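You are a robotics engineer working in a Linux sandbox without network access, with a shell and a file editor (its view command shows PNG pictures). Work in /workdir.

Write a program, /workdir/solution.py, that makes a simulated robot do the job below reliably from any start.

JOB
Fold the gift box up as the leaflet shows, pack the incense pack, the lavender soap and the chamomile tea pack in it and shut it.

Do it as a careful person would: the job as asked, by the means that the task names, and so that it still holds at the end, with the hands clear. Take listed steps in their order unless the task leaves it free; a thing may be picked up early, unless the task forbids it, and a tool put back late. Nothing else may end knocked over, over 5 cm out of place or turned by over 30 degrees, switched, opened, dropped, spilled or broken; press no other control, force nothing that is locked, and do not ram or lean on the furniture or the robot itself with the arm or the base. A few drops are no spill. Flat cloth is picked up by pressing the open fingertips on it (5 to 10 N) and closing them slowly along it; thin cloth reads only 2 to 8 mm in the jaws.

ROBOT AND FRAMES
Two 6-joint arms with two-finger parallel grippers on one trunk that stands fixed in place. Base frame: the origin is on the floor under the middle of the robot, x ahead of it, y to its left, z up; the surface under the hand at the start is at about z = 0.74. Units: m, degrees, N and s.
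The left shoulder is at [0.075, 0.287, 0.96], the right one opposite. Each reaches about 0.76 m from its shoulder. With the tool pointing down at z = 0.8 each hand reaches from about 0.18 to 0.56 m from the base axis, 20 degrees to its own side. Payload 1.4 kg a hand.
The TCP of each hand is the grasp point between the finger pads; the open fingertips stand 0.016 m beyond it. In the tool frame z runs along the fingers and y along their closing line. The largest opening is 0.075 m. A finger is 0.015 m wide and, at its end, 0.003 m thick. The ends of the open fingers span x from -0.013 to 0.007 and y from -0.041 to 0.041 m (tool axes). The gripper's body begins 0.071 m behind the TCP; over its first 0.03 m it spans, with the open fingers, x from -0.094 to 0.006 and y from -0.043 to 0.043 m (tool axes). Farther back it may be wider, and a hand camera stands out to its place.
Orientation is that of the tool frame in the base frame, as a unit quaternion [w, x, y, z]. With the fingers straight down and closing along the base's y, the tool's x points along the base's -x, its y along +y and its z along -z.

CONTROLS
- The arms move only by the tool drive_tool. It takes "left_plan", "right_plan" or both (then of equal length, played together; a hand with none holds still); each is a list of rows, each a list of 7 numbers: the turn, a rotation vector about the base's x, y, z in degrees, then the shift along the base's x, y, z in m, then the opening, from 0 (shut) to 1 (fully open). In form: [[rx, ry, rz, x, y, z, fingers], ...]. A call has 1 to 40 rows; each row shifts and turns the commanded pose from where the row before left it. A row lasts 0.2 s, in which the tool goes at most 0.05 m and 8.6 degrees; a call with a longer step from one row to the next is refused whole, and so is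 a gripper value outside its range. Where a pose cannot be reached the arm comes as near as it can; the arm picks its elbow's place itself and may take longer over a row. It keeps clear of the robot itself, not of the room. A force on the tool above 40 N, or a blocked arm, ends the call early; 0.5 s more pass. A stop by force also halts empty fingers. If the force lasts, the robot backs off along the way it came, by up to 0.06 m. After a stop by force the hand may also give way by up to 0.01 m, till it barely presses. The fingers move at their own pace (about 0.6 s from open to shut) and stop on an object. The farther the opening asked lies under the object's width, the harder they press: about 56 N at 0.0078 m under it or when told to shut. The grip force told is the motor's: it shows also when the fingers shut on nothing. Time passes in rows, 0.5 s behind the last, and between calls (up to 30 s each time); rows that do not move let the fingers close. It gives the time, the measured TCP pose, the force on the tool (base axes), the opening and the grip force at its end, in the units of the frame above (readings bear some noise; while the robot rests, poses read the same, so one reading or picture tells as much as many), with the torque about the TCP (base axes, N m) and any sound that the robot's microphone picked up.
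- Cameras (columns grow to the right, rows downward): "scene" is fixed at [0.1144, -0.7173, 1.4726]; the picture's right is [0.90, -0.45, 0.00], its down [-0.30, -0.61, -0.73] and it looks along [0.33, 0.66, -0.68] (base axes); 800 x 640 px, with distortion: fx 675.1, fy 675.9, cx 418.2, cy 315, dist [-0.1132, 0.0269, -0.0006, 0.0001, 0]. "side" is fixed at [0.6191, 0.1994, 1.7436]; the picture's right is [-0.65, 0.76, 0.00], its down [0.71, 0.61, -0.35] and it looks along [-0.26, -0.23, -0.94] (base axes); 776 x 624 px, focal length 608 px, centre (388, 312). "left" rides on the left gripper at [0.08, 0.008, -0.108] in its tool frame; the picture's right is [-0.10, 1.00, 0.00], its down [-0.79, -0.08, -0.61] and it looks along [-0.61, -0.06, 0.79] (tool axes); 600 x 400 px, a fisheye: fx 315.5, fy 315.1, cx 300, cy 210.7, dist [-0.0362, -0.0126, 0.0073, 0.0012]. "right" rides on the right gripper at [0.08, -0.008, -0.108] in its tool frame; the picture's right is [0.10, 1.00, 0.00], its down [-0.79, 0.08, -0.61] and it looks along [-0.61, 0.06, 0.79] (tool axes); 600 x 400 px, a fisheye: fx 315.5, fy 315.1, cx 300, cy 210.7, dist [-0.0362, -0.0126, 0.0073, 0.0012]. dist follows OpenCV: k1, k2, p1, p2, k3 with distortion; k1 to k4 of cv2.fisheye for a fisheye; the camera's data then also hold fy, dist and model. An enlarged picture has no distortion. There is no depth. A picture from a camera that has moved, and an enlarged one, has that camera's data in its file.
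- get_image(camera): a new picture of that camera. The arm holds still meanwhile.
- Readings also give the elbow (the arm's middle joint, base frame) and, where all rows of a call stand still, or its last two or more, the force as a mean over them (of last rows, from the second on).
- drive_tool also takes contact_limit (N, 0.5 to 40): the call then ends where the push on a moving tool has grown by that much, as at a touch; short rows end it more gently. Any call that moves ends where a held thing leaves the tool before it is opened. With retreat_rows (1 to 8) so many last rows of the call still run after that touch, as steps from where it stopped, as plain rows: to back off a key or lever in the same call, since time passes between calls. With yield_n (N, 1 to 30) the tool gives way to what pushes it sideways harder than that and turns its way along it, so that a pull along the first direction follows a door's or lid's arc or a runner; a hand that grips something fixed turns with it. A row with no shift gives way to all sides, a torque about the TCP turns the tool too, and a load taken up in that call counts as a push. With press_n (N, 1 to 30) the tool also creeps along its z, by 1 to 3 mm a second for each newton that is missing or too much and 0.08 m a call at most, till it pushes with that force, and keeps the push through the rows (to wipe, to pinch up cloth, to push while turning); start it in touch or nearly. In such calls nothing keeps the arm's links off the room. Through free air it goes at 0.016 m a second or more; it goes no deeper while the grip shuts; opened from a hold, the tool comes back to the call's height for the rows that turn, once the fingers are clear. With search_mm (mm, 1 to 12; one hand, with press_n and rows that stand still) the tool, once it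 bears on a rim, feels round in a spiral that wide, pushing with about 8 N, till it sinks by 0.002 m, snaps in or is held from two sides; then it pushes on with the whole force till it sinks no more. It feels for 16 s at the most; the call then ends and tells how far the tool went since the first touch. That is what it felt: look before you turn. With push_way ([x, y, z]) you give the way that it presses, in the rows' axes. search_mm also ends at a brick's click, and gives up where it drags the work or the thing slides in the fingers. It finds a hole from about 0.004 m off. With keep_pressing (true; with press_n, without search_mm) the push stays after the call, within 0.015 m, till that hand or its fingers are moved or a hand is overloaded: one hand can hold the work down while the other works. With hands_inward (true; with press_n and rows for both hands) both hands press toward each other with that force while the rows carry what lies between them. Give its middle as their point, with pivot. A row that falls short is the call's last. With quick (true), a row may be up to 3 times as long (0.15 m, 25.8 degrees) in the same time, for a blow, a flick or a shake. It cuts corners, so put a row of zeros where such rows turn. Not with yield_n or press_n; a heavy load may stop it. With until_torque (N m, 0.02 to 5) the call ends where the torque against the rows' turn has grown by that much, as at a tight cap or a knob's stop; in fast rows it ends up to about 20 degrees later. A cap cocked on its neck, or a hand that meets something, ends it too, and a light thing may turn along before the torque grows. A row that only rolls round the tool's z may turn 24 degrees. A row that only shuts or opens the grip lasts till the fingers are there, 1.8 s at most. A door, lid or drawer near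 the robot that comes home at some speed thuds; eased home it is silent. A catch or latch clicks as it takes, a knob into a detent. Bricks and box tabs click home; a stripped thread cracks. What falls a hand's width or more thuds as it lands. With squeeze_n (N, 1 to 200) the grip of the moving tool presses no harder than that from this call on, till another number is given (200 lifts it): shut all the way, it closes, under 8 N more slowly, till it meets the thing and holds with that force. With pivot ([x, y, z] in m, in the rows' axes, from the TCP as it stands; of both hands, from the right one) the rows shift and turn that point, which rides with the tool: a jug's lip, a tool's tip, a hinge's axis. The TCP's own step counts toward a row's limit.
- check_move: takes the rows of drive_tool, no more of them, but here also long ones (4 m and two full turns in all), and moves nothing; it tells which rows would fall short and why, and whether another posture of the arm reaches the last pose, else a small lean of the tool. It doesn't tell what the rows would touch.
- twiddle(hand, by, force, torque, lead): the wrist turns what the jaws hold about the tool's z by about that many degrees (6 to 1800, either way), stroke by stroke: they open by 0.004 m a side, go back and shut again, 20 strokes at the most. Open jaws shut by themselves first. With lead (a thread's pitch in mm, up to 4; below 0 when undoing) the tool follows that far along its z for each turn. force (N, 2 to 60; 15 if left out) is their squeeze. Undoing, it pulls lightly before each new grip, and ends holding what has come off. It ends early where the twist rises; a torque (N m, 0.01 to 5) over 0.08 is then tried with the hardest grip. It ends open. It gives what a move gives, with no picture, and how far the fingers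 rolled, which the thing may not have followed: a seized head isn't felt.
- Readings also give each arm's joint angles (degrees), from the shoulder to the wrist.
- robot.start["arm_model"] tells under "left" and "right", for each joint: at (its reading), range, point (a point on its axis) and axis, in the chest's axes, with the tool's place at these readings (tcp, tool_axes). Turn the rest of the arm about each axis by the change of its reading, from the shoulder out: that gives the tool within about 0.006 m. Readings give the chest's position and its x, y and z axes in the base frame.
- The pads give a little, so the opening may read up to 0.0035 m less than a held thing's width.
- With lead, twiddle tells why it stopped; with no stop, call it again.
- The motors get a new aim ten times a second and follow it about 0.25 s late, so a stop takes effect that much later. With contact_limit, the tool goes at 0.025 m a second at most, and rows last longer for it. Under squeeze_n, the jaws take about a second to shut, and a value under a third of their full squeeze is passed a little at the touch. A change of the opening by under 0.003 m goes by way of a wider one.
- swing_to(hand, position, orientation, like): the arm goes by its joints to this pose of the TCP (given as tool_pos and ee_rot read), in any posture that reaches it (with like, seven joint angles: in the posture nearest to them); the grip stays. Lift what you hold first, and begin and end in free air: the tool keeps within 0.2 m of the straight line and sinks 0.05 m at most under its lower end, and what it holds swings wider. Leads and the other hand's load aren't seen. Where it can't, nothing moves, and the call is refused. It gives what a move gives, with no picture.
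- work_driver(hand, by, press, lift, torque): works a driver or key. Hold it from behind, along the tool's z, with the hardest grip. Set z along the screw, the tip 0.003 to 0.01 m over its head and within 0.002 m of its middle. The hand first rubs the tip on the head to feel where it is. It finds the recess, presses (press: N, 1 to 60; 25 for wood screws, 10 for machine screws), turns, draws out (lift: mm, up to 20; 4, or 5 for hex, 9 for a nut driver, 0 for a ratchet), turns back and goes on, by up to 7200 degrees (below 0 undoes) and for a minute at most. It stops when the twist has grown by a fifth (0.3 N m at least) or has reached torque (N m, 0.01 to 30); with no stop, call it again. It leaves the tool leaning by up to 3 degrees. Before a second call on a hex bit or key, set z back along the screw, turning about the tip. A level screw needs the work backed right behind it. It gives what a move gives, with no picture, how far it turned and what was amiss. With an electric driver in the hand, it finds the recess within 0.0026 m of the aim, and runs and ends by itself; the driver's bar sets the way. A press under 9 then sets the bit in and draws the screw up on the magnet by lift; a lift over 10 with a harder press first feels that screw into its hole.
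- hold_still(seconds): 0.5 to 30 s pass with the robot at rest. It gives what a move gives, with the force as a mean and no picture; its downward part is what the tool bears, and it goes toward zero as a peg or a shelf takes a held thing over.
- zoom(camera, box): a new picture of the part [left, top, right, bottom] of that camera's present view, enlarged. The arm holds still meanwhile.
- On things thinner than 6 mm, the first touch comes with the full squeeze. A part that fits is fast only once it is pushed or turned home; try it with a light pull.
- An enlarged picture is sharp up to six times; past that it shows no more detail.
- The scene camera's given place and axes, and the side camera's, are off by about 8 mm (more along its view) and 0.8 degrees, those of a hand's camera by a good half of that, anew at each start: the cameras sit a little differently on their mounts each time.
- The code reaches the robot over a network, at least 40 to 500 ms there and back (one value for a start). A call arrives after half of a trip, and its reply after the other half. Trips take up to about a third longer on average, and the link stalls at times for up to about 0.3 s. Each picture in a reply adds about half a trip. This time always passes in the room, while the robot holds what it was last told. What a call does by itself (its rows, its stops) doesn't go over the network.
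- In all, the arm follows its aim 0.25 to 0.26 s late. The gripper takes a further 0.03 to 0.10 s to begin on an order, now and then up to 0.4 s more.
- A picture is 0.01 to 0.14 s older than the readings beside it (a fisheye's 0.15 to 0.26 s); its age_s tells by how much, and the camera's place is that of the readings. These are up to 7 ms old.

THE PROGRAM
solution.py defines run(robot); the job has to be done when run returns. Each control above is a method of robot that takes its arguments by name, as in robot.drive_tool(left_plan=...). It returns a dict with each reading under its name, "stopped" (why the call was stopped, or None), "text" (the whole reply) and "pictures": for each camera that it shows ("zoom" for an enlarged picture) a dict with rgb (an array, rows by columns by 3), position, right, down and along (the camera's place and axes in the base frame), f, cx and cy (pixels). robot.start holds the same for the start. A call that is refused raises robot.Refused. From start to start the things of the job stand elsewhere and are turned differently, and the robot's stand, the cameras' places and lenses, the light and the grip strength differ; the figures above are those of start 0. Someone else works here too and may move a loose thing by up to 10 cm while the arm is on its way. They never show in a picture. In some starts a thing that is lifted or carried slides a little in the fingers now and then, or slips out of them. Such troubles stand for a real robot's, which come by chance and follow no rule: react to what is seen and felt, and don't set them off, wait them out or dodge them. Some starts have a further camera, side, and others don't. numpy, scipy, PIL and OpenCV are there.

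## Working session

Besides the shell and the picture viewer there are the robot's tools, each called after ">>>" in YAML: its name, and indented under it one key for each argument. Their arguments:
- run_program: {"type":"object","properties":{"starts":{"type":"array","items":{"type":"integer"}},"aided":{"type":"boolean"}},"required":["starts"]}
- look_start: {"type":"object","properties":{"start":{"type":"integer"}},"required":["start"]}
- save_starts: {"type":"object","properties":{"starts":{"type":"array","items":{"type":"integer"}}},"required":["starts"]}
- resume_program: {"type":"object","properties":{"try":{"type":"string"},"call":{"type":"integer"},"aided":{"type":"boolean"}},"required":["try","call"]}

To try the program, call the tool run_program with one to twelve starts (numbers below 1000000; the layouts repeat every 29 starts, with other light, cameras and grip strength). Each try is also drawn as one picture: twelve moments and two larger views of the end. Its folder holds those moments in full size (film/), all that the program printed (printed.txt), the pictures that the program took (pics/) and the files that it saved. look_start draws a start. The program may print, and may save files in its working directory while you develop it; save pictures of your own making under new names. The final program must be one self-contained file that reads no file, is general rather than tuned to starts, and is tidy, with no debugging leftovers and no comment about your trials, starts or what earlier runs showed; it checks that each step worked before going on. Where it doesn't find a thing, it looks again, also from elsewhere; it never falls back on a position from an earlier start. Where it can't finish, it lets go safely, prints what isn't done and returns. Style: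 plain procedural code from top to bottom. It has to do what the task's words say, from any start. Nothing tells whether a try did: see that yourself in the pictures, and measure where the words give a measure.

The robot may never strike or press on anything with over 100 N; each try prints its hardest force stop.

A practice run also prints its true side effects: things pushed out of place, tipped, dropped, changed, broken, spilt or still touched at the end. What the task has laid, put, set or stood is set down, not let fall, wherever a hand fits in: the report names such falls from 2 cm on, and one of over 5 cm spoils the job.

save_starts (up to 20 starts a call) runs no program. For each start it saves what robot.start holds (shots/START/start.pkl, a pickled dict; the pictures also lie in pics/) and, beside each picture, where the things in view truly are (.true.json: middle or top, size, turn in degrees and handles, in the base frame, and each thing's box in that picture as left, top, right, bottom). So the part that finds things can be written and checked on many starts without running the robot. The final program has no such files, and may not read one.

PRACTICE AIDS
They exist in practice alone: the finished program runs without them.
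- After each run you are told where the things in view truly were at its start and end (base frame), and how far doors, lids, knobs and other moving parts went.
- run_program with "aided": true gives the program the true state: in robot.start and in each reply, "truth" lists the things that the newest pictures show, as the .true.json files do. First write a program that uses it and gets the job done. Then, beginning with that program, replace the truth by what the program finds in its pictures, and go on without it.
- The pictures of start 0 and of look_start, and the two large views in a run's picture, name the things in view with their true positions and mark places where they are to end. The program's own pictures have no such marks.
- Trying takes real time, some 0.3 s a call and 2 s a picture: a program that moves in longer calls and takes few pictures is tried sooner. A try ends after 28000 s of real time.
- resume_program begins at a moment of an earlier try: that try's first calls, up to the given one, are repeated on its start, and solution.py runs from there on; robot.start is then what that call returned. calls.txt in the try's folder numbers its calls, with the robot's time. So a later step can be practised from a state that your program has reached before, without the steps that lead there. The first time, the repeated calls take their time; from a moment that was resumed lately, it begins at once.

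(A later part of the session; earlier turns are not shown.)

```bash
cd /workdir; cat fin/4_box.py
```

```text
# ---------------------------------------------------------------- getting hold of the blank

def place_box(x, y, yaw):
    """Moves the box frame, so that a hand which holds the box takes it along with its next move."""
    box.origin, box.axes = np.array([x, y, TABLE], float), turn(yaw * Z)


def flat_spot(hand, limits, shift=np.zeros(3), twist=0):
    """The pose (box frame) in which this hand touches the flat middle of the blank, where the arm will be most at ease
    once the blank has been shifted and twisted by so much."""
    y = 160 if hand == 'left' else -45
    x = np.clip(345 - (box.origin + box.axes @ (turn(twist * Z) @ (y * Y) + shift))[0], *limits)
    return tip_at([x, y, 0], box.axes.T @ aim(180 - 30 * SIDE[hand], -8, -8 * SIDE[hand]))


def find_blank():
    """Finds the blank and the things to pack, and measures how the cameras sit on the hands."""
    views = survey()
    find_box(views, (0, 180), 60)
    if box.axes[0, 0] < 0:
        take_stock(-link.mirror)
        views = survey()
        find_box(views, (0,), 60)
    link.views = views
    find_items(views)
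    for hand, arm in arms.items():
        travel(hand, shifted(flat_spot(hand, (-55, 20)), 90 * Z, 75))
        look(hand, slack=(25, 6), moved=True)
        go(hand, shifted(flat_spot(hand, (-55, 20)), 45 * Z, 75), linger=3)
        arm.mount = calibrate_mount(picture(hand), arm.mount, arm.read.grip)
        look(hand, moved=True)
        travel(hand, rest_pose(hand))


def drag_box(x, y, yaw, near):
    """Presses on the blank with both hands and slides it to this place, stroke by stroke."""
    limits = (-60, 75) if box.angles.get('side+', 0) < 10 else (-15, 15)
    for stroke in range(10):
        shift, twist = box.axes.T @ ([x, y, TABLE] - box.origin), turn_of(turn(yaw * Z) @ box.axes.T)[2]
        if norm(shift) < near and abs(twist) < 0.45 * near:
            return
        share = 1 / max(1, norm(shift) / 80, abs(twist) / 20)
        shift, twist = share * shift, share * twist
        spots = {hand: flat_spot(hand, limits, shift, twist) for hand in SIDE}
        for hand, spot in spots.items():
            if not stroke:
                travel(hand, shifted(spot, 70 * Z))
        move(**{hand: [shifted(spot, 70 * Z), shifted(spot, 12 * Z)] for hand, spot in spots.items()})
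        ways = {}
        for hand, spot in spots.items():
            way = turn(twist * Z) @ spot.p + shift - spot.p
            way += 0.25 * way + min(14, 2 * norm(way)) * unit(way)
            ways[hand] = [shifted(spot, along + (CARD - sink(hand, spot.p + along, 6)) * Z) for along in (0 * way, way)]
        move(**{hand: way[:1] for hand, way in ways.items()}, speed=8)
        move(**{hand: way[1:] for hand, way in ways.items()}, speed=10, linger=2)
        box.origin, box.axes = box.origin + box.axes @ shift, box.axes @ turn(twist * Z)
        move(**{hand: [shifted(measured(hand), up * Z, 0) for up in (5, 80)] for hand in SIDE}, speed=15)
        look('right', slack=(20, 6), moved=True)
    raise Mishap('the blank does not slide to its place')


def holder_axes(hand):
    return aim(180, -15, -25 * SIDE[hand])


def hold_down(hand, x, y, force):
    depth = min(28, sink(hand, [x, y, 0], force)) - 4
    go(hand, tip_at([x, y, 70], holder_axes(hand)), tip_at([x, y, 12], holder_axes(hand)), speed=25)
    go(hand, tip_at([x, y, -depth], holder_axes(hand)), speed=8)


def lift_off(hand):
    go(hand, *(Pose(measured(hand).p + up * Z, holder_axes(hand), 0) for up in (5, 80)), speed=15)


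def check_card(hand, complaint):
    check(1 < arms[hand].read.grip < 5, complaint)


def pinch_card(hand, name):
    jaws(hand, 0)
    check_card(hand, f'the fingers missed the panel {name}')


def dwell(hand, name, seconds):
    """Card keeps about 0.6 of the angle at which it is held for some seconds, so every crease is overbent."""
    wait(seconds)
    dev_state('dwell', hand)  #D
    check_card(hand, f'the panel {name} slid out of the fingers')


# ---------------------------------------------------------------- leaflet, step 2: the sides

def pinch_ear(s):
    """The flat blank's only handle: the right hand grips a front ear from edge to edge, one finger in the cut beside it."""
    R, t = panel_frames(box.angles)[named('ear', s)]

    def pose(dx, dy, height):
        flat = tip_at([s * (92.9 + dx), -139.2 + dy, height - CARD / 2], aim(90 - 5 * s), 43, -s)
        return Pose(R @ flat.p + t, R @ flat.R, flat.grip)

    def touch(dx, dy):
        """Sets the fingers down, and gives the height at which the arm reads the inner one."""
        settle('right', pose(dx, dy, 8), 0.7)
        look('right', slack=(4, 2), least=35)
        settle('right', pose(dx, dy, 4.5), 0.5)
        nudge('right', -(5.5 + sink('right', pose(0, 0, 0).p, 3)) * R[:, 2], speed=4, linger=2)
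        dev_state('down', 'right')  #D
        read = arms['right'].read
        return (tip_of(read) - s * 21.5 * read.R[:, 1])[2]
    go('right', pose(0, 0, 60), pose(0, 0, 20), linger=2)
    look('right', slack=(12, 4), moved=True)
    on_card = touch(6, 2)
    for dx, dy in ((0, 0), (-1, -0.7), (1, -0.7), (0, -1.5), (-2, -1.2), (2, -1.2)):
        nudge('right', (12 + sink('right', pose(0, 0, 0).p, 3)) * R[:, 2], speed=6)
        drop = on_card - touch(dx, dy)
        link.note('drop', round(drop, 2))  #D
        if drop > 1.4:
            return check(29 < jaws('right', 0) < 36, 'the ear slid out of the fingers')
    raise Mishap('the fingers find no hold on the ear')


def on_side(s, angle, radius, grip=0, height=0):
    """The left hand astride a side that stands at this angle, its tip that far from the crease."""
    R = turn(s * (90 - angle) * Y)
    return tip_at(np.array([91.6 * s, 42, CARD / 2 + height]) + radius * R[:, 2], R @ aim(90, -35), grip)


def fold_side(s):
    """The right hand raises the side a little by its ear. The left hand takes the side over and creases it."""
    name, other = named('side', s), named('side', -s)
    lean, raised, folding, end = (68, 52, (365, -100, 11), (365, -100, 0)) if s > 0 else (75, 50, (350, -100, 16), (372, -105, 13))
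    drag_box(*((345, -100, 14) if s > 0 else (365, -100, 3)), near=10 if s > 0 or link.attempt else 20)
    go('left', tip_at([10, 120, 130], aim(105, -20), 54))

    def astride(angle, radius):
        aside = 35 * s * np.sin(np.radians(lean - min(angle, lean))) / np.sin(np.radians(lean))
        return shifted(on_side(s, lean, radius, 44), aside * X)

    def look_at_side(angle, guesses=()):
        go('left', shifted(astride(angle, 62), [-20 * s, 10, 15]), astride(angle, 58), speed=25)
        look('left', {other: 2, name: 6}, (10, 4), guesses=guesses)
    if link.attempt:
        look_at_side(raised, other_angles(name, (0, 25, 55, 85)))
        if box.angles[name] < 10:
            box.angles[name] = 0
        go('left', tip_at([10, 120, 130], aim(105, -20), 54))
    by_ear = box.angles.get(name, 0) < 42
    if by_ear:
        go('right', tip_at([50 * s, -150, 110], aim(120), 60))
        pinch_ear(s)
        held, start = commanded('right'), box.angles.get(name, 0)
        hinge = tip_of(held) - s * 21.5 * held.R[:, 1] + Z
        go('right', *(swung(held, hinge, -s * angle * Y) for angle in np.linspace(0, raised - start, 4)[1:]), spin=4)
        box.angles[name] = raised
    look_at_side(box.angles[name])
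    angle = box.angles[name]
    check(angle > 40, 'the side did not rise')
    settle('left', astride(angle, 50), 2, rounds=1)
    nudge('left', astride(angle, 20).p - measured('left').p, speed=12)
    settle('left', astride(angle, 20), 2.5, rounds=2)
    jaws('left', 0)
    if by_ear:
        jaws('right', 41)
        off = commanded('right')
        go('right', shifted(off, [0, -15, 18]), shifted(off, [0, -35, 25]), tip_at([100 * s, -190, 70], aim(90, 0, 30 * s), 50),
           tip_at([-60, -230, 110], aim(120), 60))
    check_card('left', 'the fingers missed the side')
    box.origin = box.origin + box.axes @ (astride(angle, 20).p - on_side(s, lean, 20).p)
    box.angles[name] = lean
    look('left', {name: 3}, (6, 3), moved=True)
    radius = np.clip(norm((tip_of(measured('left')) - [91.6 * s, 0, CARD / 2])[::2]), 14, 32)
    go('left', on_side(s, 90, radius, height=3), linger=0)
    place_box(*folding)
    press = -sink('left', 90 * s * X, 3)
    go('left', on_side(s, 90, radius, height=3), speed=12, spin=3)
    go('left', *(on_side(s, angle, radius, height=press) for angle in np.linspace(90, 150, 7)), spin=5, linger=2)
    box.angles.update({name: 85, named('ear', s): -13, named('rear', s): -13})
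    dwell('left', name, 10)
    go('left', *(on_side(s, angle, radius, height=press / 2) for angle in (134, 119, 103, 88)), on_side(s, 88, radius, height=3),
       spin=6, linger=0)
    place_box(*end)
    go('left', on_side(s, 88, radius, height=3), on_side(s, 88, radius, height=-1), speed=12, spin=3)
    jaws('left', 40)
    go('left', on_side(s, 90, 75, 40), speed=12, spin=3)
    look('left', {other: 2, name: 5}, (12, 4), moved=True)
    check(box.angles[name] > 74, 'the side sprang back')


# ---------------------------------------------------------------- leaflet, step 3: the four ears

def on_ear(name, angle, away, grip=0, height=29, skew=0):
    """A hand astride an ear from above, its camera toward the ear's free end or `away` from it."""
    s, end = (1 if name[-1] == '+' else -1), (1 if name.startswith('rear') else -1)
    direction = end * (90 + s * angle)
    point = np.array([92.6 * s, 78.3 * end, height + (0 if away else 2)]) + (31 if away else 43) * turn(direction * Z)[:, 0]
    return tip_at(point, aim(direction + 180 * away + s * end * skew), grip)


def fold_ear(hand, name, away, skew, entry):
    def pose(angle, grip, height):
        return on_ear(name, angle, away, grip, height, skew)
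    go(hand, entry, pose(-13, 40, 75), pose(-13, 40, 60), spin=8)
    look(hand, {'side+': 2, 'side-': 2, name: 5}, guesses=other_angles(name, (-13, 15, 45, 75)))
    start = box.angles[name]
    go(hand, pose(start, 40, 58), pose(start, 40, 29), speed=15)
    pinch_card(hand, name)
    go(hand, *(on_ear(name, angle, away) for angle in np.linspace(start + skew, 149, 9)), linger=2)
    dwell(hand, name, 8)
    go(hand, *(on_ear(name, angle, away) for angle in (128, 106, 85)), linger=0)
    jaws(hand, 24)
    box.angles[name] = 88
    box.folded.add(name)
    go(hand, on_ear(name, 85, away, 24, 70))


def fold_ears():
    drag_box(372, -105, 13, near=22)
    if not box.folded >= {'ear+', 'ear-', 'rear-'}:
        go('left', tip_at([0, 150, 120], aim(135, -15), 60), tip_at([55, 240, 80], holder_axes('left'), 60))
        hold_down('left', 55, 240, 7)
        for name, away, skew, entry in (('ear+', False, 0, tip_at([60, -130, 100], aim(200), 40)),
                                        ('ear-', True, 15, tip_at([0, -110, 90], aim(170), 40)),
                                        ('rear-', True, 0, tip_at([-70, 40, 90], aim(250), 40))):
            if name not in box.folded:
                fold_ear('right', name, away, skew, entry)
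    go('right', tip_at([-20, -60, 100], aim(180), 40), tip_at([0, -140, 80], holder_axes('right')))
    hold_down('right', 0, -150, 7)
    if measured('left').p[2] < 60:
        lift_off('left')
    if 'rear+' not in box.folded:
        fold_ear('left', 'rear+', False, 0, tip_at([70, 150, 90], aim(120), 40))
    lift_off('right')
    go('left', tip_at([40, 130, 130], aim(150), 40), rest_pose('left'))


# ---------------------------------------------------------------- leaflet, steps 4 and 5: the front wall

ROLLED = {'front': 90, 'top': 82, 'inner': 98}


def look_at_front():
    go('right', tip_at([0, -130, 130], aim(150), 40), tip_at([-70, -150, 120], aim(180, -25, 15), 60))
    guesses = [{'front': 0, 'top': 0, 'inner': 0}, {'front': 25, 'top': 0, 'inner': 0}, {'front': 52, 'top': 55, 'inner': 10},
               {'front': 52, 'top': 55, 'inner': 58}, ROLLED]
    look('right', {'front': 5, 'top': 5 if link.attempt else 0.5}, (12, 4), moved=True, guesses=guesses if link.attempt else ())


def start_front_crease():
    """Tips the box forward by a side, so that the table bends the front wall up enough for a finger to get under it."""
    def pose(tilt, grip=0, height=24, press=0):
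        return shifted(swung(tip_at([92.3, -42, height], aim(90, -25), grip), -81.5 * Y, tilt * X), -press * Z)
    go('right', tip_at([60, -80, 110], aim(130), 40), pose(0, 40, 62))
    look('right', {'side+': 2, 'side-': 2}, moved=True)
    go('right', pose(0, 40, 58), pose(0, 40), speed=15)
    pinch_card('right', 'side+')
    go('right', *(pose(tilt, press=3) for tilt in np.linspace(0, 55, 6)), spin=4, linger=2)
    box.angles['front'] = 24
    wait(5)
    go('right', *(pose(tilt) for tilt in np.linspace(55, 0, 6)), spin=4)
    jaws('right', 40)
    go('right', pose(0, 40, 70))


def on_wall(height, grip, roll=0, inward=0):
    return tip_at([0, inward - 78.3, height], aim(180, -10, roll), grip)


def roll_front_wall():
    """One finger pushes the wall up and its inner half over the ears. Then both fingers press the halves together."""
    def pose(front, top, inner, radius, slope, grip, gap, lead=0):
        R, t = panel_frames({'front': front, 'top': top, 'inner': inner})['inner']
        return tip_at(R @ [0, -136.5 - radius, -CARD / 2 - gap] + t + lead * Y, aim(180, -10, 90 - slope), grip, 1)
    go('left', tip_at([0, 60, 120], holder_axes('left')))
    hold_down('left', 0, 25, 9)
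    look('right', slack=(4, 2))
    start = min(box.angles['front'], 35)
    go('right', tip_at([0, -225, 70], aim(180, -10, 35)), shifted(pose(start, 0, 0, 28, 55, 0, 18), -35 * Y),
       pose(start, 0, 0, 28, 55, 0, 14), speed=20)
    for stage in ((40, 5, 5, 26, 55, 0, 2, 3), (60, 12, 8, 26, 58, 10, 2, 6), (78, 15, 10, 28, 62, 35, 2, 9),
                  (90, 30, 12, 30, 65, 50, 2, 12), (90, 50, 25, 32, 65, 54, 0, 10), (90, 65, 45, 35, 68, 54, -2, 6),
                  (90, 75, 62, 38, 72, 48, -4, 2)):
        go('right', pose(*stage), speed=10)
    go('right', on_wall(4, 34, 10, 4), on_wall(-6, 30, 3, 2), speed=5, spin=4)
    dev_state('low', 'right')  #D
    lift_off('left')
    go('left', tip_at([0, 200, 150], holder_axes('left')))
    go('right', on_wall(2, 30), on_wall(3, 14), speed=6, spin=4, linger=0)
    check(7 < jaws('right', 0) < 12, 'the inner wall did not come down')
    box.angles.update(ROLLED)
    jaws('right', 13)
    go('right', on_wall(10, 24), on_wall(72, 24), speed=15)


def seat_tabs():
    """Presses on the wall's top until both tabs have clicked home."""
    for x, force in ((0, 10), (35, 15), (-35, 15)):
        if link.clicks < 2:
            go('right', tip_at([x, -76, 75], aim(90), 30), spin=8)
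            look('right', slack=(8, 3), moved=True)
            settle('right', tip_at([x, -76, 62], aim(90)), 1.5, rounds=2)
            above = commanded('right')
            nudge('right', -(10 + sink('right', -76 * Y, force)) * Z, speed=6, linger=2)
            dev_state('seat', 'right')  #D
            go('right', shifted(above, 15 * Z))


def fold_front_wall():
    if box.angles.get('front', 0) < 80:
        drag_box(372, -105, 13, near=25)
    look_at_front()
    if box.angles['front'] < 15:
        start_front_crease()
        look_at_front()
        check(box.angles['front'] > 15, 'the front wall did not rise')
    if box.angles['front'] < 80:
        link.clicks = 0
        roll_front_wall()
    seat_tabs()
    check(link.clicks >= 2 or link.attempt > 1, 'the tabs did not click home')
    go('left', rest_pose('left'))


# ---------------------------------------------------------------- leaflet, steps 6 and 7: back wall, wings and flap

def wall_grip(tilt=0):
    return shifted(swung(tip_at([0, -78.3, 18], aim(180, -25)), 81.5 * Y, -tilt * X), -2 * Z)


def look_over_wall():
    travel('right', tip_at([-60, -90, 130], aim(180, -25), 40))
    look('right', slack=(20, 6), moved=True)


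def holds_wall():
    return arms['right'].command.grip == 0 and 7 < arms['right'].read.grip < 12


def carry_box(x, y, yaw):
    """The right hand slides the box to this place by its front wall, and keeps hold of it."""
    if not holds_wall():
        look_over_wall()
        go('right', shifted(wall_grip(), 55 * Z, 30))
        go('right', shifted(wall_grip(), 0, 30), speed=15)
        jaws('right', 0, 28)
    check(holds_wall(), 'the fingers missed the front wall')
    held = commanded('right')
    place_box(x, y, yaw)
    go('right', shifted(held, Z), held, speed=10, spin=3)


def release_wall():
    jaws('right', 14)
    jaws('right', 30)
    nudge('right', 60 * Z)


def behind_lid(back, lid, y, gap=3):
    """The shut left hand on the outside of the lid, at the blank's Y."""
    R, t = panel_frames({'back': back, 'lid': lid})['lid']
    return tip_at(R @ [0, y, -CARD / 2 - gap] + t, aim(180, -10, -35))


def lid_guesses(steps):
    return [{'back': box.angles.get('back', 0) + step} for step in steps]


def look_at_lid(steps=(-12, 12)):
    travel('left', tip_at([-60, 230, 220], aim(180, -25, -20), 60))
    look('left', {'back': 5, 'lid': 3}, (12, 4), guesses=lid_guesses(steps))


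def get_behind_lid(y):
    back, lid = box.angles['back'], box.angles['lid']
    ready = behind_lid(back, lid, y, 25)
    go('left', Pose(np.r_[0, ready.p[1] + 55, 230], ready.R, 0), shifted(ready, 55 * Y), behind_lid(back, lid, y, 20))


def raise_back_wall():
    """Tips the box backward, so that the table starts the crease, and then pushes the lid up and over."""
    carry_box(388, -118, 7)
    if link.attempt:
        look_at_lid((-20, 20, 40))
    if box.angles.get('back', 0) < 12:
        go('left', rest_pose('left'))
        go('right', *(wall_grip(tilt) for tilt in np.linspace(0, 50, 5)), spin=4)
        box.angles['back'] = 17
        wait(6)
        go('right', *(wall_grip(tilt) for tilt in np.linspace(50, 0, 5)), spin=4)
        check(holds_wall(), 'the front wall slid out of the fingers')
        look_at_lid((-10, 8))
        check(box.angles['back'] > 10, 'the back wall did not rise')
    get_behind_lid(300)
    stages = [stage for stage in ((35, 3), (55, 6), (75, 12), (88, 22), (90, 38)) if stage[0] > box.angles['back']]
    go('left', *(behind_lid(*stage, 300) for stage in stages), speed=15)
    box.angles.update(back=44, lid=16)
    wait(9)
    go('left', behind_lid(75, 25, 300), behind_lid(55, 15, 300), shifted(behind_lid(55, 15, 300), [0, 60, 15]), speed=20)


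def astride_panel(name, point, direction, up, angles, grip=0):
    """A hand that grips a panel at this point of the blank, its fingers along `direction` in the panel's plane."""
    z, y = turn(direction * Z)[:, 0], up * Z
    R, t = panel_frames({**box.angles, **angles})[name]
    return tip_at(R @ [*point, 0] + t, R @ np.array([np.cross(y, z), y, z]).T, grip)


def lid_still_up():
    if box.angles['back'] < 25:
        box.angles['lid'] = min(box.angles['lid'], 20)
        raise_back_wall()


def fold_wing(s):
    name = named('wing', s)

    def pose(angle, grip=0):
        return astride_panel(name, (118 * s, 244), -98 if s > 0 else -86, -s, {name: angle}, grip)
    carry_box(*((385, -120, 15) if s > 0 else (400, -125, 15)))
    if link.attempt:
        look_at_lid()
        lid_still_up()
        travel('left', backed(pose(0, 58), 75))
    go('left', backed(pose(0, 58), 62), backed(pose(0, 58), 45), spin=8)
    look('left', {'back': 4, 'lid': 2, name: 8 if link.attempt else 0.5}, (10, 3),
         guesses=lid_guesses((-8, 8)) + other_angles(name, (0, 30, 60)))
    start = box.angles[name]
    go('left', backed(pose(start, 58), 40), pose(start, 58), speed=15)
    pinch_card('left', name)
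    go('left', *(pose(angle) for angle in np.linspace(start, 157, 9)), linger=2)
    dwell('left', name, 9)
    go('left', *(pose(angle) for angle in (134, 111, 88)), linger=0)
    jaws('left', 24)
    go('left', backed(pose(88, 24), 60))
    box.angles.update({name: 90, 'back': box.angles['back'] - 3, 'lid': box.angles['lid'] - 1})


def fold_flap():
    """The flap is creased less than the wings, so that it will press on the front wall and keep the lid shut."""
    def pose(back, lid, flap, grip=0):
        return astride_panel('flap', (0, 302), -50, -1, {'back': back, 'lid': lid, 'flap': flap}, grip)
    carry_box(372, -115, 0)
    if link.attempt:
        look_at_lid()
        lid_still_up()
    ready = backed(pose(box.angles['back'], box.angles['lid'], 0, 70), 55)
    lookout = shifted(ready, -45 * ready.R[:, 1])
    if link.attempt:
        travel('left', lookout)
    go('left', lookout, spin=8)
    look('left', {'back': 4, 'lid': 2, 'flap': 8 if link.attempt else 2}, (10, 3),
         guesses=lid_guesses((-8, 8)) + other_angles('flap', (0, 30, 60)))
    start = np.array([box.angles[name] for name in ('back', 'lid', 'flap')])
    go('left', backed(pose(*start, 70), 45), pose(*start, 70), speed=15)
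    pinch_card('left', 'flap')
    goal = np.array([19, 6, 128])
    go('left', *(pose(*(start + (goal - start) * [lower, lower, fold]))
                 for lower, fold in ((0.25, 0.15), (0.5, 0.3), (0.75, 0.45), (1, 0.6), (1, 0.8), (1, 1))), speed=15, spin=5, linger=2)
    dwell('left', 'flap', 9)
    go('left', pose(19, 6, 109), pose(23, 8, 90), pose(29, 11, 77), speed=15, spin=5, linger=0)
    jaws('left', 24)
    go('left', backed(pose(29, 11, 77, 24), 50), speed=15)
    box.angles.update(back=23, lid=16, flap=73)
    travel('left', rest_pose('left'))


PACKING_PLACE = (372, -30)


def set_box_down():
    carry_box(*PACKING_PLACE, 0)
    release_wall()
    look_over_wall()
    look('right', {'back': 5}, guesses=lid_guesses((-10, 10)))
    travel('right', rest_pose('right'))


# ---------------------------------------------------------------- leaflet, step 8: shutting the lid

SHUT = {'back': 89, 'lid': 92, 'flap': 87}
SPRUNG = {'back': 51, 'lid': 46, 'flap': 80}
LID_STATES = (SHUT, SPRUNG, {'back': 85, 'lid': 75}, {'back': 48, 'lid': 24}, {'back': 25, 'lid': 16})


def shoehorn(lean, grip, depth=11):
    """The right hand astride the front wall, leaning out, so that its inner finger guides the flap in."""
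    R = aim(180, -10, lean)
    return tip_at(np.array([0, -73, 53.5]) + depth * R[:, 2], R, grip, 1)


def lid_is_shut():
    travel('left', tip_at([-70, 130, 220], aim(180, -5, -20), 60))
    look('left', {'back': 4, 'lid': 4}, (15, 5), moved=True, guesses=LID_STATES)
    travel('left', rest_pose('left'))
    return box.angles['back'] + box.angles['lid'] > 173


def shut_lid():
    if link.attempt and lid_is_shut():
        return
    if norm(box.origin[:2] - PACKING_PLACE) > 25 or abs(heading(box.axes[:, 0])) > 8:
        set_box_down()
    look_over_wall()
    look_at_lid()
    go('right', on_wall(75, 26), on_wall(36, 26))
    jaws('right', 0, 20)
    check(holds_wall(), 'the fingers missed the front wall')
    get_behind_lid(258)
    stages = [stage for stage in ((50, 14), (65, 16)) if sum(stage) > box.angles['back'] + box.angles['lid']]
    lid = max(22, box.angles['lid'])
    go('left', *(behind_lid(*stage, 258) for stage in stages), behind_lid(85, lid, 258), speed=15)
    go('right', shoehorn(0, 22), shoehorn(20, 22), shoehorn(40, 22), speed=10, spin=6)
    box.angles.update(SPRUNG)
    go('left', *(behind_lid(90, angle, 252 - angle / 5) for angle in (36, 44, 52, 60) if angle > lid), speed=8)
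    dev_state('60', 'left')  #D
    check(tip_of(measured('left'))[2] < 126, 'a wing has caught on a side')
    for angle, lean, grip in ((65, 28, 18), (70, 18, 14), (75, 12, 12), (82, 10, 12), (87, 10, 12)):
        move(left=[behind_lid(90, angle, 240, 0)], right=[shoehorn(lean, grip)], speed=4, spin=3, linger=2)
        dev_state(str(angle), 'left')  #D
    move(left=[behind_lid(90, 90, 240, -4)], right=[shoehorn(14, 14, 0), shoehorn(20, 16, -15)], speed=3, spin=3)
    dev_state('out', 'left')  #D
    go('right', shoehorn(30, 16, -90), speed=12)
    if tip_of(measured('left'))[2] < 68:
        go('left', behind_lid(90, 90, 245, -14), speed=5)
        wait(12)
    dev_state('press', 'left')  #D
    go('left', behind_lid(90, 90, 245, 15), speed=3)
    go('left', behind_lid(90, 90, 245, 70), shifted(behind_lid(90, 90, 245, 70), [0, 120, 80]))
    travel('right', rest_pose('right'))
    wait(5)
    box.angles.update(SHUT)
    check(lid_is_shut(), 'the lid sprang open')
```

```bash
cd /workdir; cat fin/5_items.py fin/6_run.py fin/dev.py; cat tools/ed.py
```

```text
# ---------------------------------------------------------------- the things to pack

# X, Y and the direction of the long side, in the box frame
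PLACES = {'incense pack': (0, 46, 0), 'lavender soap': (36, -19, 90), 'chamomile tea pack': (-36, -19, 90)}
WORK_AREA = np.float32(both_halves([(70, -280), (165, -160), (165, 290), (110, 350)]))
WORK_PLACES = ((345, -100, 16), (365, -100, 0), (372, -105, 13), (388, -118, 7), (372, -20, 0))
OPEN = {**{named(kind, s): 90 for kind in ('side', 'ear', 'rear', 'wing') for s in (1, -1)}, **ROLLED, 'back': 24, 'lid': 16, 'flap': 73}
OPEN_BOX = np.vstack(panel_rims(OPEN)) + [*PACKING_PLACE, TABLE]
HAND_BALLS = np.array([(80, 0, -120, 30), (-44, 0, -90, 65), (-25, 35, -20, 22), (-25, -35, -20, 22)])


def find_items(views):
    for name in ITEMS:
        fits = [fit for view in views if (fit := spot_item(view, name))]
        items[name] = max(fits, key=lambda fit: fit.quality, default=None)
        dev_item('survey', name)  #D


def look_at_item(hand, name):
    items[name] = spot_item(picture(hand), name, give=4)
    dev_item('near', name)  #D
    check(items[name], 'it is not where it was seen')


def at_ease(hand, pose):
    """Whether the arm reaches this pose (base frame) and the room above it, clear of the robot's own stand."""
    parts = pose.p + HAND_BALLS[:, :3] @ pose.R.T
    return (parts[:, 0] - HAND_BALLS[:, 3]).min() > 165 and min(joint_margin(hand, shifted(pose, up * Z)) for up in (0, 45)) > 6


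def best_grasp(name, hands=SIDE, card=None):
    """The plainest grasp across the thing that an arm reaches past the box, or past these points of `card`: its
    awkwardness, the hand and the pose (base frame)."""
    item, width = items[name], ITEMS[name][1]
    card = np.vstack(panel_rims(box.angles)) @ box.axes.T + box.origin if card is None else card
    grip = width + 20 if inside_box(name, 25) else 75
    grasps = []
    for hand, flip, skew, pitch, lean in product(hands, (0, 180), (0, 15, -15, 28, -28, 38, -38), (-15, -25, -35, -45, -5), (0, 10, -10)):
        pose = tip_at(item.centre + (0.6 * abs(lean) - 5.5) * Z, aim(item.yaw + flip + skew, pitch, lean), grip)
        if at_ease(hand, pose):
            parts = pose.p + HAND_BALLS[:, :3] @ pose.R.T
            clash = max(0, (HAND_BALLS[:, 3:] + 32 - norm(parts[:, None] - card)).max())
            far = norm(pose.p - shoulder(hand)) / 1000
            grasps.append((abs(skew) / 10 + abs(lean) / 5 + abs(pitch + 15) / 40 + clash / 4 + far / 2, hand, pose))
    check(grasps, 'no hand reaches it')
    return min(grasps, key=lambda grasp: grasp[0])


def pick_up(name):
    """Gives the hand and the pose (base frame) in which it has gripped the thing."""
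    check(items[name], 'it is not to be seen')
    _, hand, pose = best_grasp(name)
    travel(hand, to_box(within_reach(hand, shifted(pose, 100 * Z))))
    for _ in range(4):
        before = pose
        look_at_item(hand, name)
        pose = best_grasp(name, [hand])[2]
        low = arms[hand].read.p[2] < pose.p[2] + 60
        if low and norm(pose.p - before.p) < 12 and norm(turn_of(pose.R @ before.R.T)) < 12:
            break
        if norm(turn_of(pose.R @ before.R.T)) > 90:
            travel(hand, to_box(shifted(pose, 45 * Z)))
        go(hand, to_box(shifted(pose, 45 * Z)), spin=8)
    settle(hand, to_box(shifted(pose, 32 * Z)), 2, rounds=2)
    nudge(hand, -32 * Z, speed=12)
    check(arms[hand].read.p[2] < pose.p[2] + 7, 'a finger landed on something')
    check(-5 < jaws(hand, 0, 20) - ITEMS[name][1] < 22, 'the fingers missed it')
    return hand, pose


def put_down(hand, name, pose):
    """Lowers the held thing to this pose (box frame), lets go of it and draws the fingers up."""
    above = shifted(pose, 55 * Z)
    settle(hand, above, 1.5, rounds=2)
    check(arms[hand].read.grip > ITEMS[name][1] - 12, 'it slipped out of the fingers')
    nudge(hand, -57 * Z, speed=10)
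    jaws(hand, min(arms[hand].read.grip + 10, 75))
    nudge(hand, 70 * Z, speed=20)


def in_the_way(name, centre, yaw):
    """How deep the thing would lie in the room that the blank and the hands need."""
    rim = cuboid(ITEMS[name], centre, yaw)
    here = np.array([*box.origin[:2], heading(box.axes[:, 0])])
    depths = []
    for x, y, turned in (*np.linspace(here, WORK_PLACES[0], 3), *WORK_PLACES):
        points = (rim - [x, y, 0]) @ turn(turned * Z)
        depths += [cv2.pointPolygonTest(WORK_AREA, tuple(point[:2]), True) for point in points[:len(rim) // 2]]
    return max(0, *depths)


def parking_place(name, hand, grasp):
    """A pose (base frame) that sets the thing down on free cloth, out of the way and easy to reach."""
    places = []
    for x, y in product(range(280, 620, 30), range(310, 560, 30)):
        centre = np.array([x, y * SIDE[hand], TABLE + 10])
        yaw = heading(shoulder(hand) - centre)
        twist = turn((yaw - heading(np.cross(grasp.R[:, 1], -Z))) * Z)
        pose = Pose(centre * [1, 1, 0] + twist @ ((grasp.p - items[name].centre) * [1, 1, 0]) + grasp.p[2] * Z, twist @ grasp.R, 0)
        if not at_ease(hand, pose) or not at_ease(hand, tip_at(centre, aim(yaw, -25))):
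            continue
        ground = cuboid(np.add(ITEMS[name], (70, 50, 0)) * [1, 1, 0], centre - 10 * Z, yaw)
        uvs = [pixels(view, ground)[None] for view in link.views]
        cloth = sum(sample(view.colours['cloth'] + view.colours[name], uv) for view, uv in zip(link.views, uvs))
        seen = sum(sample(np.float32(view.hidden == 0), uv) for view, uv in zip(link.views, uvs))
        crowding = sum(max(0, 130 - norm(other.centre - centre)) for other in items.values() if other and other is not items[name])
        cost = norm(centre - items[name].centre) + 30 * in_the_way(name, centre, yaw) + 30 * crowding + 1500 * (cloth <= seen / 2).mean()
        places.append((cost, centre, yaw, pose))
    check(places, 'there is no place to put it')
    return min(places, key=lambda place: place[0])[1:]


def park(name):
    """Puts a thing aside if it lies where the box is to be folded, or where no hand can grip it squarely."""
    check(items[name], 'it is not to be seen')
    for _ in range(3):
        if best_grasp(name, card=OPEN_BOX)[0] < 1 and in_the_way(name, items[name].centre, items[name].yaw) < 8:
            return
        hand, grasp = pick_up(name)
        centre, yaw, pose = parking_place(name, hand, grasp)
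        go(hand, *(to_box(shifted(p, 45 * Z, 0)) for p in (grasp, pose)), speed=20, spin=6)
        put_down(hand, name, to_box(pose))
        look_at_item(hand, name)
        travel(hand, rest_pose(hand))
        if norm(items[name].centre - centre) < 30 and best_grasp(name, card=OPEN_BOX)[0] < 1:
            return


def inside_box(name, margin=0):
    """Whether the thing lies in the box, clear of where the wings and the flap come down."""
    x, y, _ = ((cuboid(ITEMS[name], items[name].centre, items[name].yaw) - box.origin) @ box.axes).T
    return abs(x).max() < 81 + margin and y.min() > -67 - margin and y.max() < 76 + margin


def pack(name):
    """Carries the thing low, past the open lid, and sets it down on the box's floor."""
    if items[name] and inside_box(name, 25):
        hand = 'left'
        look_into_box(hand, name)
        if inside_box(name):
            return travel(hand, rest_pose(hand))
        travel(hand, rest_pose(hand))
    else:
        check(items[name], 'it is not to be seen')
        if best_grasp(name)[0] >= 1.5:
            park(name)
    hand, grasp = pick_up(name)
    x, y, direction = PLACES[name]
    start = to_box(shifted(grasp, 0, 0))

    def pose(x, y, height, yaw):
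        twist = turn((yaw - heading(np.cross(start.R[:, 1], -Z))) * Z)
        return tip_at([x, y, height], twist @ start.R)
    yaw = max((direction, direction + 180), key=lambda yaw: joint_margin(hand, to_base(pose(x, y, 60, yaw))))
    way = [shifted(start, 40 * Z)]
    if start.p[1] > 130:
        way += [pose(160, max(start.p[1] - 60, 150), 60, 100), pose(155, 110, 90, 95), pose(120, 25, 90, 95)]
    else:
        way += [shifted(start, 80 * Z)]
    go(hand, *way, pose(x, y, 85, yaw), speed=25, spin=8)
    check(arms[hand].read.grip > ITEMS[name][1] - 12, 'it slipped out of the fingers')
    look(hand, slack=(12, 4), moved=True)
    put_down(hand, name, pose(x, y, CARD + tip_of(start)[2] + TABLE + ITEMS[name][2] / 2 - items[name].centre[2], yaw))
    jaws(hand, 75)
    look(hand, slack=(6, 3))
    look_at_item(hand, name)
    travel(hand, rest_pose(hand))
    check(inside_box(name), 'it does not lie well in the box')


def look_into_box(hand, name):
    travel(hand, tip_at([0, -10, 110], aim(120), 75))
    look(hand, slack=(20, 6), moved=True)
    look_at_item(hand, name)


# ---------------------------------------------------------------- the job

def start_afresh(step):
    """After a mishap: hands off, and a new look at the whole table."""
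    let_go()
    if step is not find_blank:
        link.views = survey()
        find_box(link.views, [heading(box.axes[:, 0])], 30, LID_STATES if step is shut_lid else ({},))
    if step in (park, pack):
        find_items(link.views)
    elif step is not find_blank:
        look_over_wall()


def carry_out(title, step, *arguments):
    """Tries a step a few times, and tells whether it worked."""
    for link.attempt in range(4):
        try:
            link.note('==', title, link.attempt)  #D
            if link.attempt:
                start_afresh(step)
            step(*arguments)
            return True
        except Mishap as mishap:
            print(f'{title}: {mishap}')
            link.note('!!', mishap)  #D
    return False


def run(robot):
    link.robot, link.reply, link.clicks = robot, robot.start, 0
    take_stock(1)
    place_box(0, 0, 0)
    box.angles, box.folded = {}, set()
    steps = [('find the blank', find_blank),
             *((f'clear the {name} out of the way', park, name) for name in ITEMS),
             ('fold the far side up', fold_side, 1),
             ('fold the near side up', fold_side, -1),
             ('fold the ears in', fold_ears),
             ('fold and lock the front wall', fold_front_wall),
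             ('raise the back wall', raise_back_wall),
             ('fold the near wing', fold_wing, -1),
             ('fold the far wing', fold_wing, 1),
             ('fold the flap', fold_flap),
             ('set the box down for packing', set_box_down),
             *((f'pack the {name}', pack, name) for name in ITEMS),
             ('shut the lid', shut_lid)]
    for number, step in enumerate(steps):
        if not carry_out(*step):
            print('Not done:', '; '.join(title for title, *_ in steps[number:]))
            carry_out('let go', let_go)
            return
    print('The gift box is folded, packed and shut.')


# ---- dev only
import pickle
np.set_printoptions(suppress=True,precision=1,linewidth=200)
SH={'left side':'side-','right side':'side+','left front ear':'ear-','right front ear':'ear+','left back ear':'rear-','right back ear':'rear+','front wall':'front','wall top':'top','inner wall':'inner','back wall':'back','lid':'lid','left lid wing':'wing-','right lid wing':'wing+','lid flap':'flap'}
D=SimpleNamespace(log=[],true={},shown={},things={},views=[],n=0)
def _note(*a): D.log.append(f"{link.reply.get('time_s',0):.0f} "+' '.join(map(str,a)))
link.note=_note
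def _v(v): return ','.join(str(int(round(x))) for x in v)
def _truth(r):
    for t in r.get('truth',[]):
        if 'now' in t and t['name'][9:] in SH:
            n=SH[t['name'][9:]]; D.true[n if link.mirror>0 else n.translate({43:45,45:43})]=t['now']
        elif 'yaw' in t: D.things[t['name']]=t
def _pose(n):
    t=D.things.get(n)
    if t: return np.array(t['centre'])*1000*[1,link.mirror,1],(t['yaw'] if link.mirror>0 else 180-t['yaw'])
def dev_box():
    t=_pose('gift box'); return f"est {_v([*box.origin[:2],heading(box.axes[:,0])])}"+(f" true {_v([*t[0][:2],t[1]])}" if t else '')
def dev_called():
    r=link.reply; _truth(r); D.n+=1
    if r.get('stopped'): _note('STOP',r['stopped'][:75])
    for l in r['text'].split('\n'):
        if not l.startswith(('stops so far','time_s','left_','right_','chest','left joints','right joints','stopped')) and l.strip(): _note('>>',l[:5]+l[l.find('('):][:110] if 'reach' in l else l[:100])
def _changes():
    ch={k:v for k,v in D.true.items() if abs(v-D.shown.get(k,0))>1.5}; D.shown.update(ch); return ' '.join(f'{k}{v:.0f}' for k,v in ch.items())
def dev_state(tag,h):
    a=arms[h]; F=box.axes.T@reflection()@link.reply[real(h)+'_force']
    _note(tag,h[0],f"w{a.read.grip:.1f} tip {_v(tip_of(measured(h)))} e {_v(measured(h).p-commanded(h).p)} F {_v(F)} |",_changes())
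def dev_view(h,v): D.views.append(dict(h=h,t=link.reply.get('time_s',0),view={k:(np.clip(x,0,255).astype(np.uint8) if k=='rgb' else x) for k,x in vars(v).items() if k not in('colours','evidence','hidden')},mount=arms[h].mount,width=arms[h].read.grip,origin=box.origin,axes=box.axes,angles=dict(box.angles),true=dict(D.true),read=tuple(arms[h].read),pose=_pose('gift box'),q=link.reply[real(h)+'_joint angles'],mirror=link.mirror))
def dev_fit(h,f,free,slack,guesses):
    D.views[-1].update(fit=vars(f),free=free,slack=slack,guesses=guesses); R=f.axes@arms[h].mount[1].T; m=measured(h)
    _note(f"look#{len(D.views)-1} {h[0]} n{f.count} b{f.bare:.2f} d {_v(f.eye-R@arms[h].mount[0]-m.p)} t {_v(turn_of(R@m.R.T))}",*[f"{n}{f.angles[n]:.0f}({D.true.get(n,0):.0f})" for n in free or {}],dev_box())
def dev_item(tag,n):
    i=items[n]; t=_pose(n)
    _note(f'item#{len(D.views)-1}',tag,n[:7],i and f"q{i.quality:.2f} at {_v([*i.centre,i.yaw])} inbox {_v(box.axes.T@(i.centre-box.origin))}",i and t and f"err {_v([*(i.centre-t[0]),(i.yaw-t[1]+90)%180-90])}")
_run=run
def run(robot):
    link.mirror=1; link.reply=robot.start; _truth(robot.start); get=robot.get_image
    def get_image(**k):
        r=get(**k); _truth(r); return r
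    try: robot.get_image=get_image
    except Exception: pass
    try: _run(robot)
    finally:
        _note('END',D.n,'calls',{k:round(v) for k,v in D.true.items()}); open('log.txt','w').write('\n'.join(D.log)+'\n'); pickle.dump(D.views,open('views.pkl','wb'))
def sub(f,*pairs):
    p='/workdir/fin/'+f; s=open(p).read()
    for a,b in zip(pairs[::2],pairs[1::2]):
        if '…' in a:
            x,y=a.split('…'); assert s.count(x)==1,(s.count(x),x); i=s.index(x); j=s.index(y,i+len(x))+len(y); s=s[:i]+b+s[j:]
        else:
            assert s.count(a)==1,(s.count(a),a); s=s.replace(a,b)
    open(p,'w').write(s)
run 043: pusher on sides too soft (30 mm lag at 6 N; reached 124; near side missed) -> use pinch-rotate for big creases. Ear push with holder OK (128->74). Drag converges slowly (slips 40%, lag 15 mm). tools/refit.py 043 "[-3]". tools/opt2.py = search helpers using steps.py.
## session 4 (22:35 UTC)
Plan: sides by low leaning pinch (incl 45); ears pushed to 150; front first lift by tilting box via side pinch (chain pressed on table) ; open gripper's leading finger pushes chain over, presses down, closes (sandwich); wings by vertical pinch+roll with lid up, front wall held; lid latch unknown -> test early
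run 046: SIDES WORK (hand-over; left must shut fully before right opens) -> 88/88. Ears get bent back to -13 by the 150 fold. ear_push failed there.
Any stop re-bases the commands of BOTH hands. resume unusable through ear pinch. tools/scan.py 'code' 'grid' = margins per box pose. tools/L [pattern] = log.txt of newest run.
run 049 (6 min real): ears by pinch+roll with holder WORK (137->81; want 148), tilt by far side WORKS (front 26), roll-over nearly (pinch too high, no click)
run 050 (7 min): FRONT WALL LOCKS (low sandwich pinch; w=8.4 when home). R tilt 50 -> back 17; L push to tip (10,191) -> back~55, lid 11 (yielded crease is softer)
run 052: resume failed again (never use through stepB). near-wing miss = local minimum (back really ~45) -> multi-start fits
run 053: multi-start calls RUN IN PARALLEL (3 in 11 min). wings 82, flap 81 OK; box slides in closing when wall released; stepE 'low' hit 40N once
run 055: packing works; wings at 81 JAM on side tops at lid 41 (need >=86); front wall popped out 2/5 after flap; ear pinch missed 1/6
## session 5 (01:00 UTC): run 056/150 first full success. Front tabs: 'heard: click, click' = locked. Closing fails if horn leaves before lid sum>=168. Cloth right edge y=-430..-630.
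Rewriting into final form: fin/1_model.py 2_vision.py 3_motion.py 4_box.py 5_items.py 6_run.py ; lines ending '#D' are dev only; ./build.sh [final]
fin/*.py written (untested) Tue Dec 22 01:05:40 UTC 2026
tools/dry2.py START [skip|retry] = dry run of fin/
tools/V RUN idx.. = overlay of logged views
tools/ed.py: sub(file, old, new, ...) ('a…b' = span)
```

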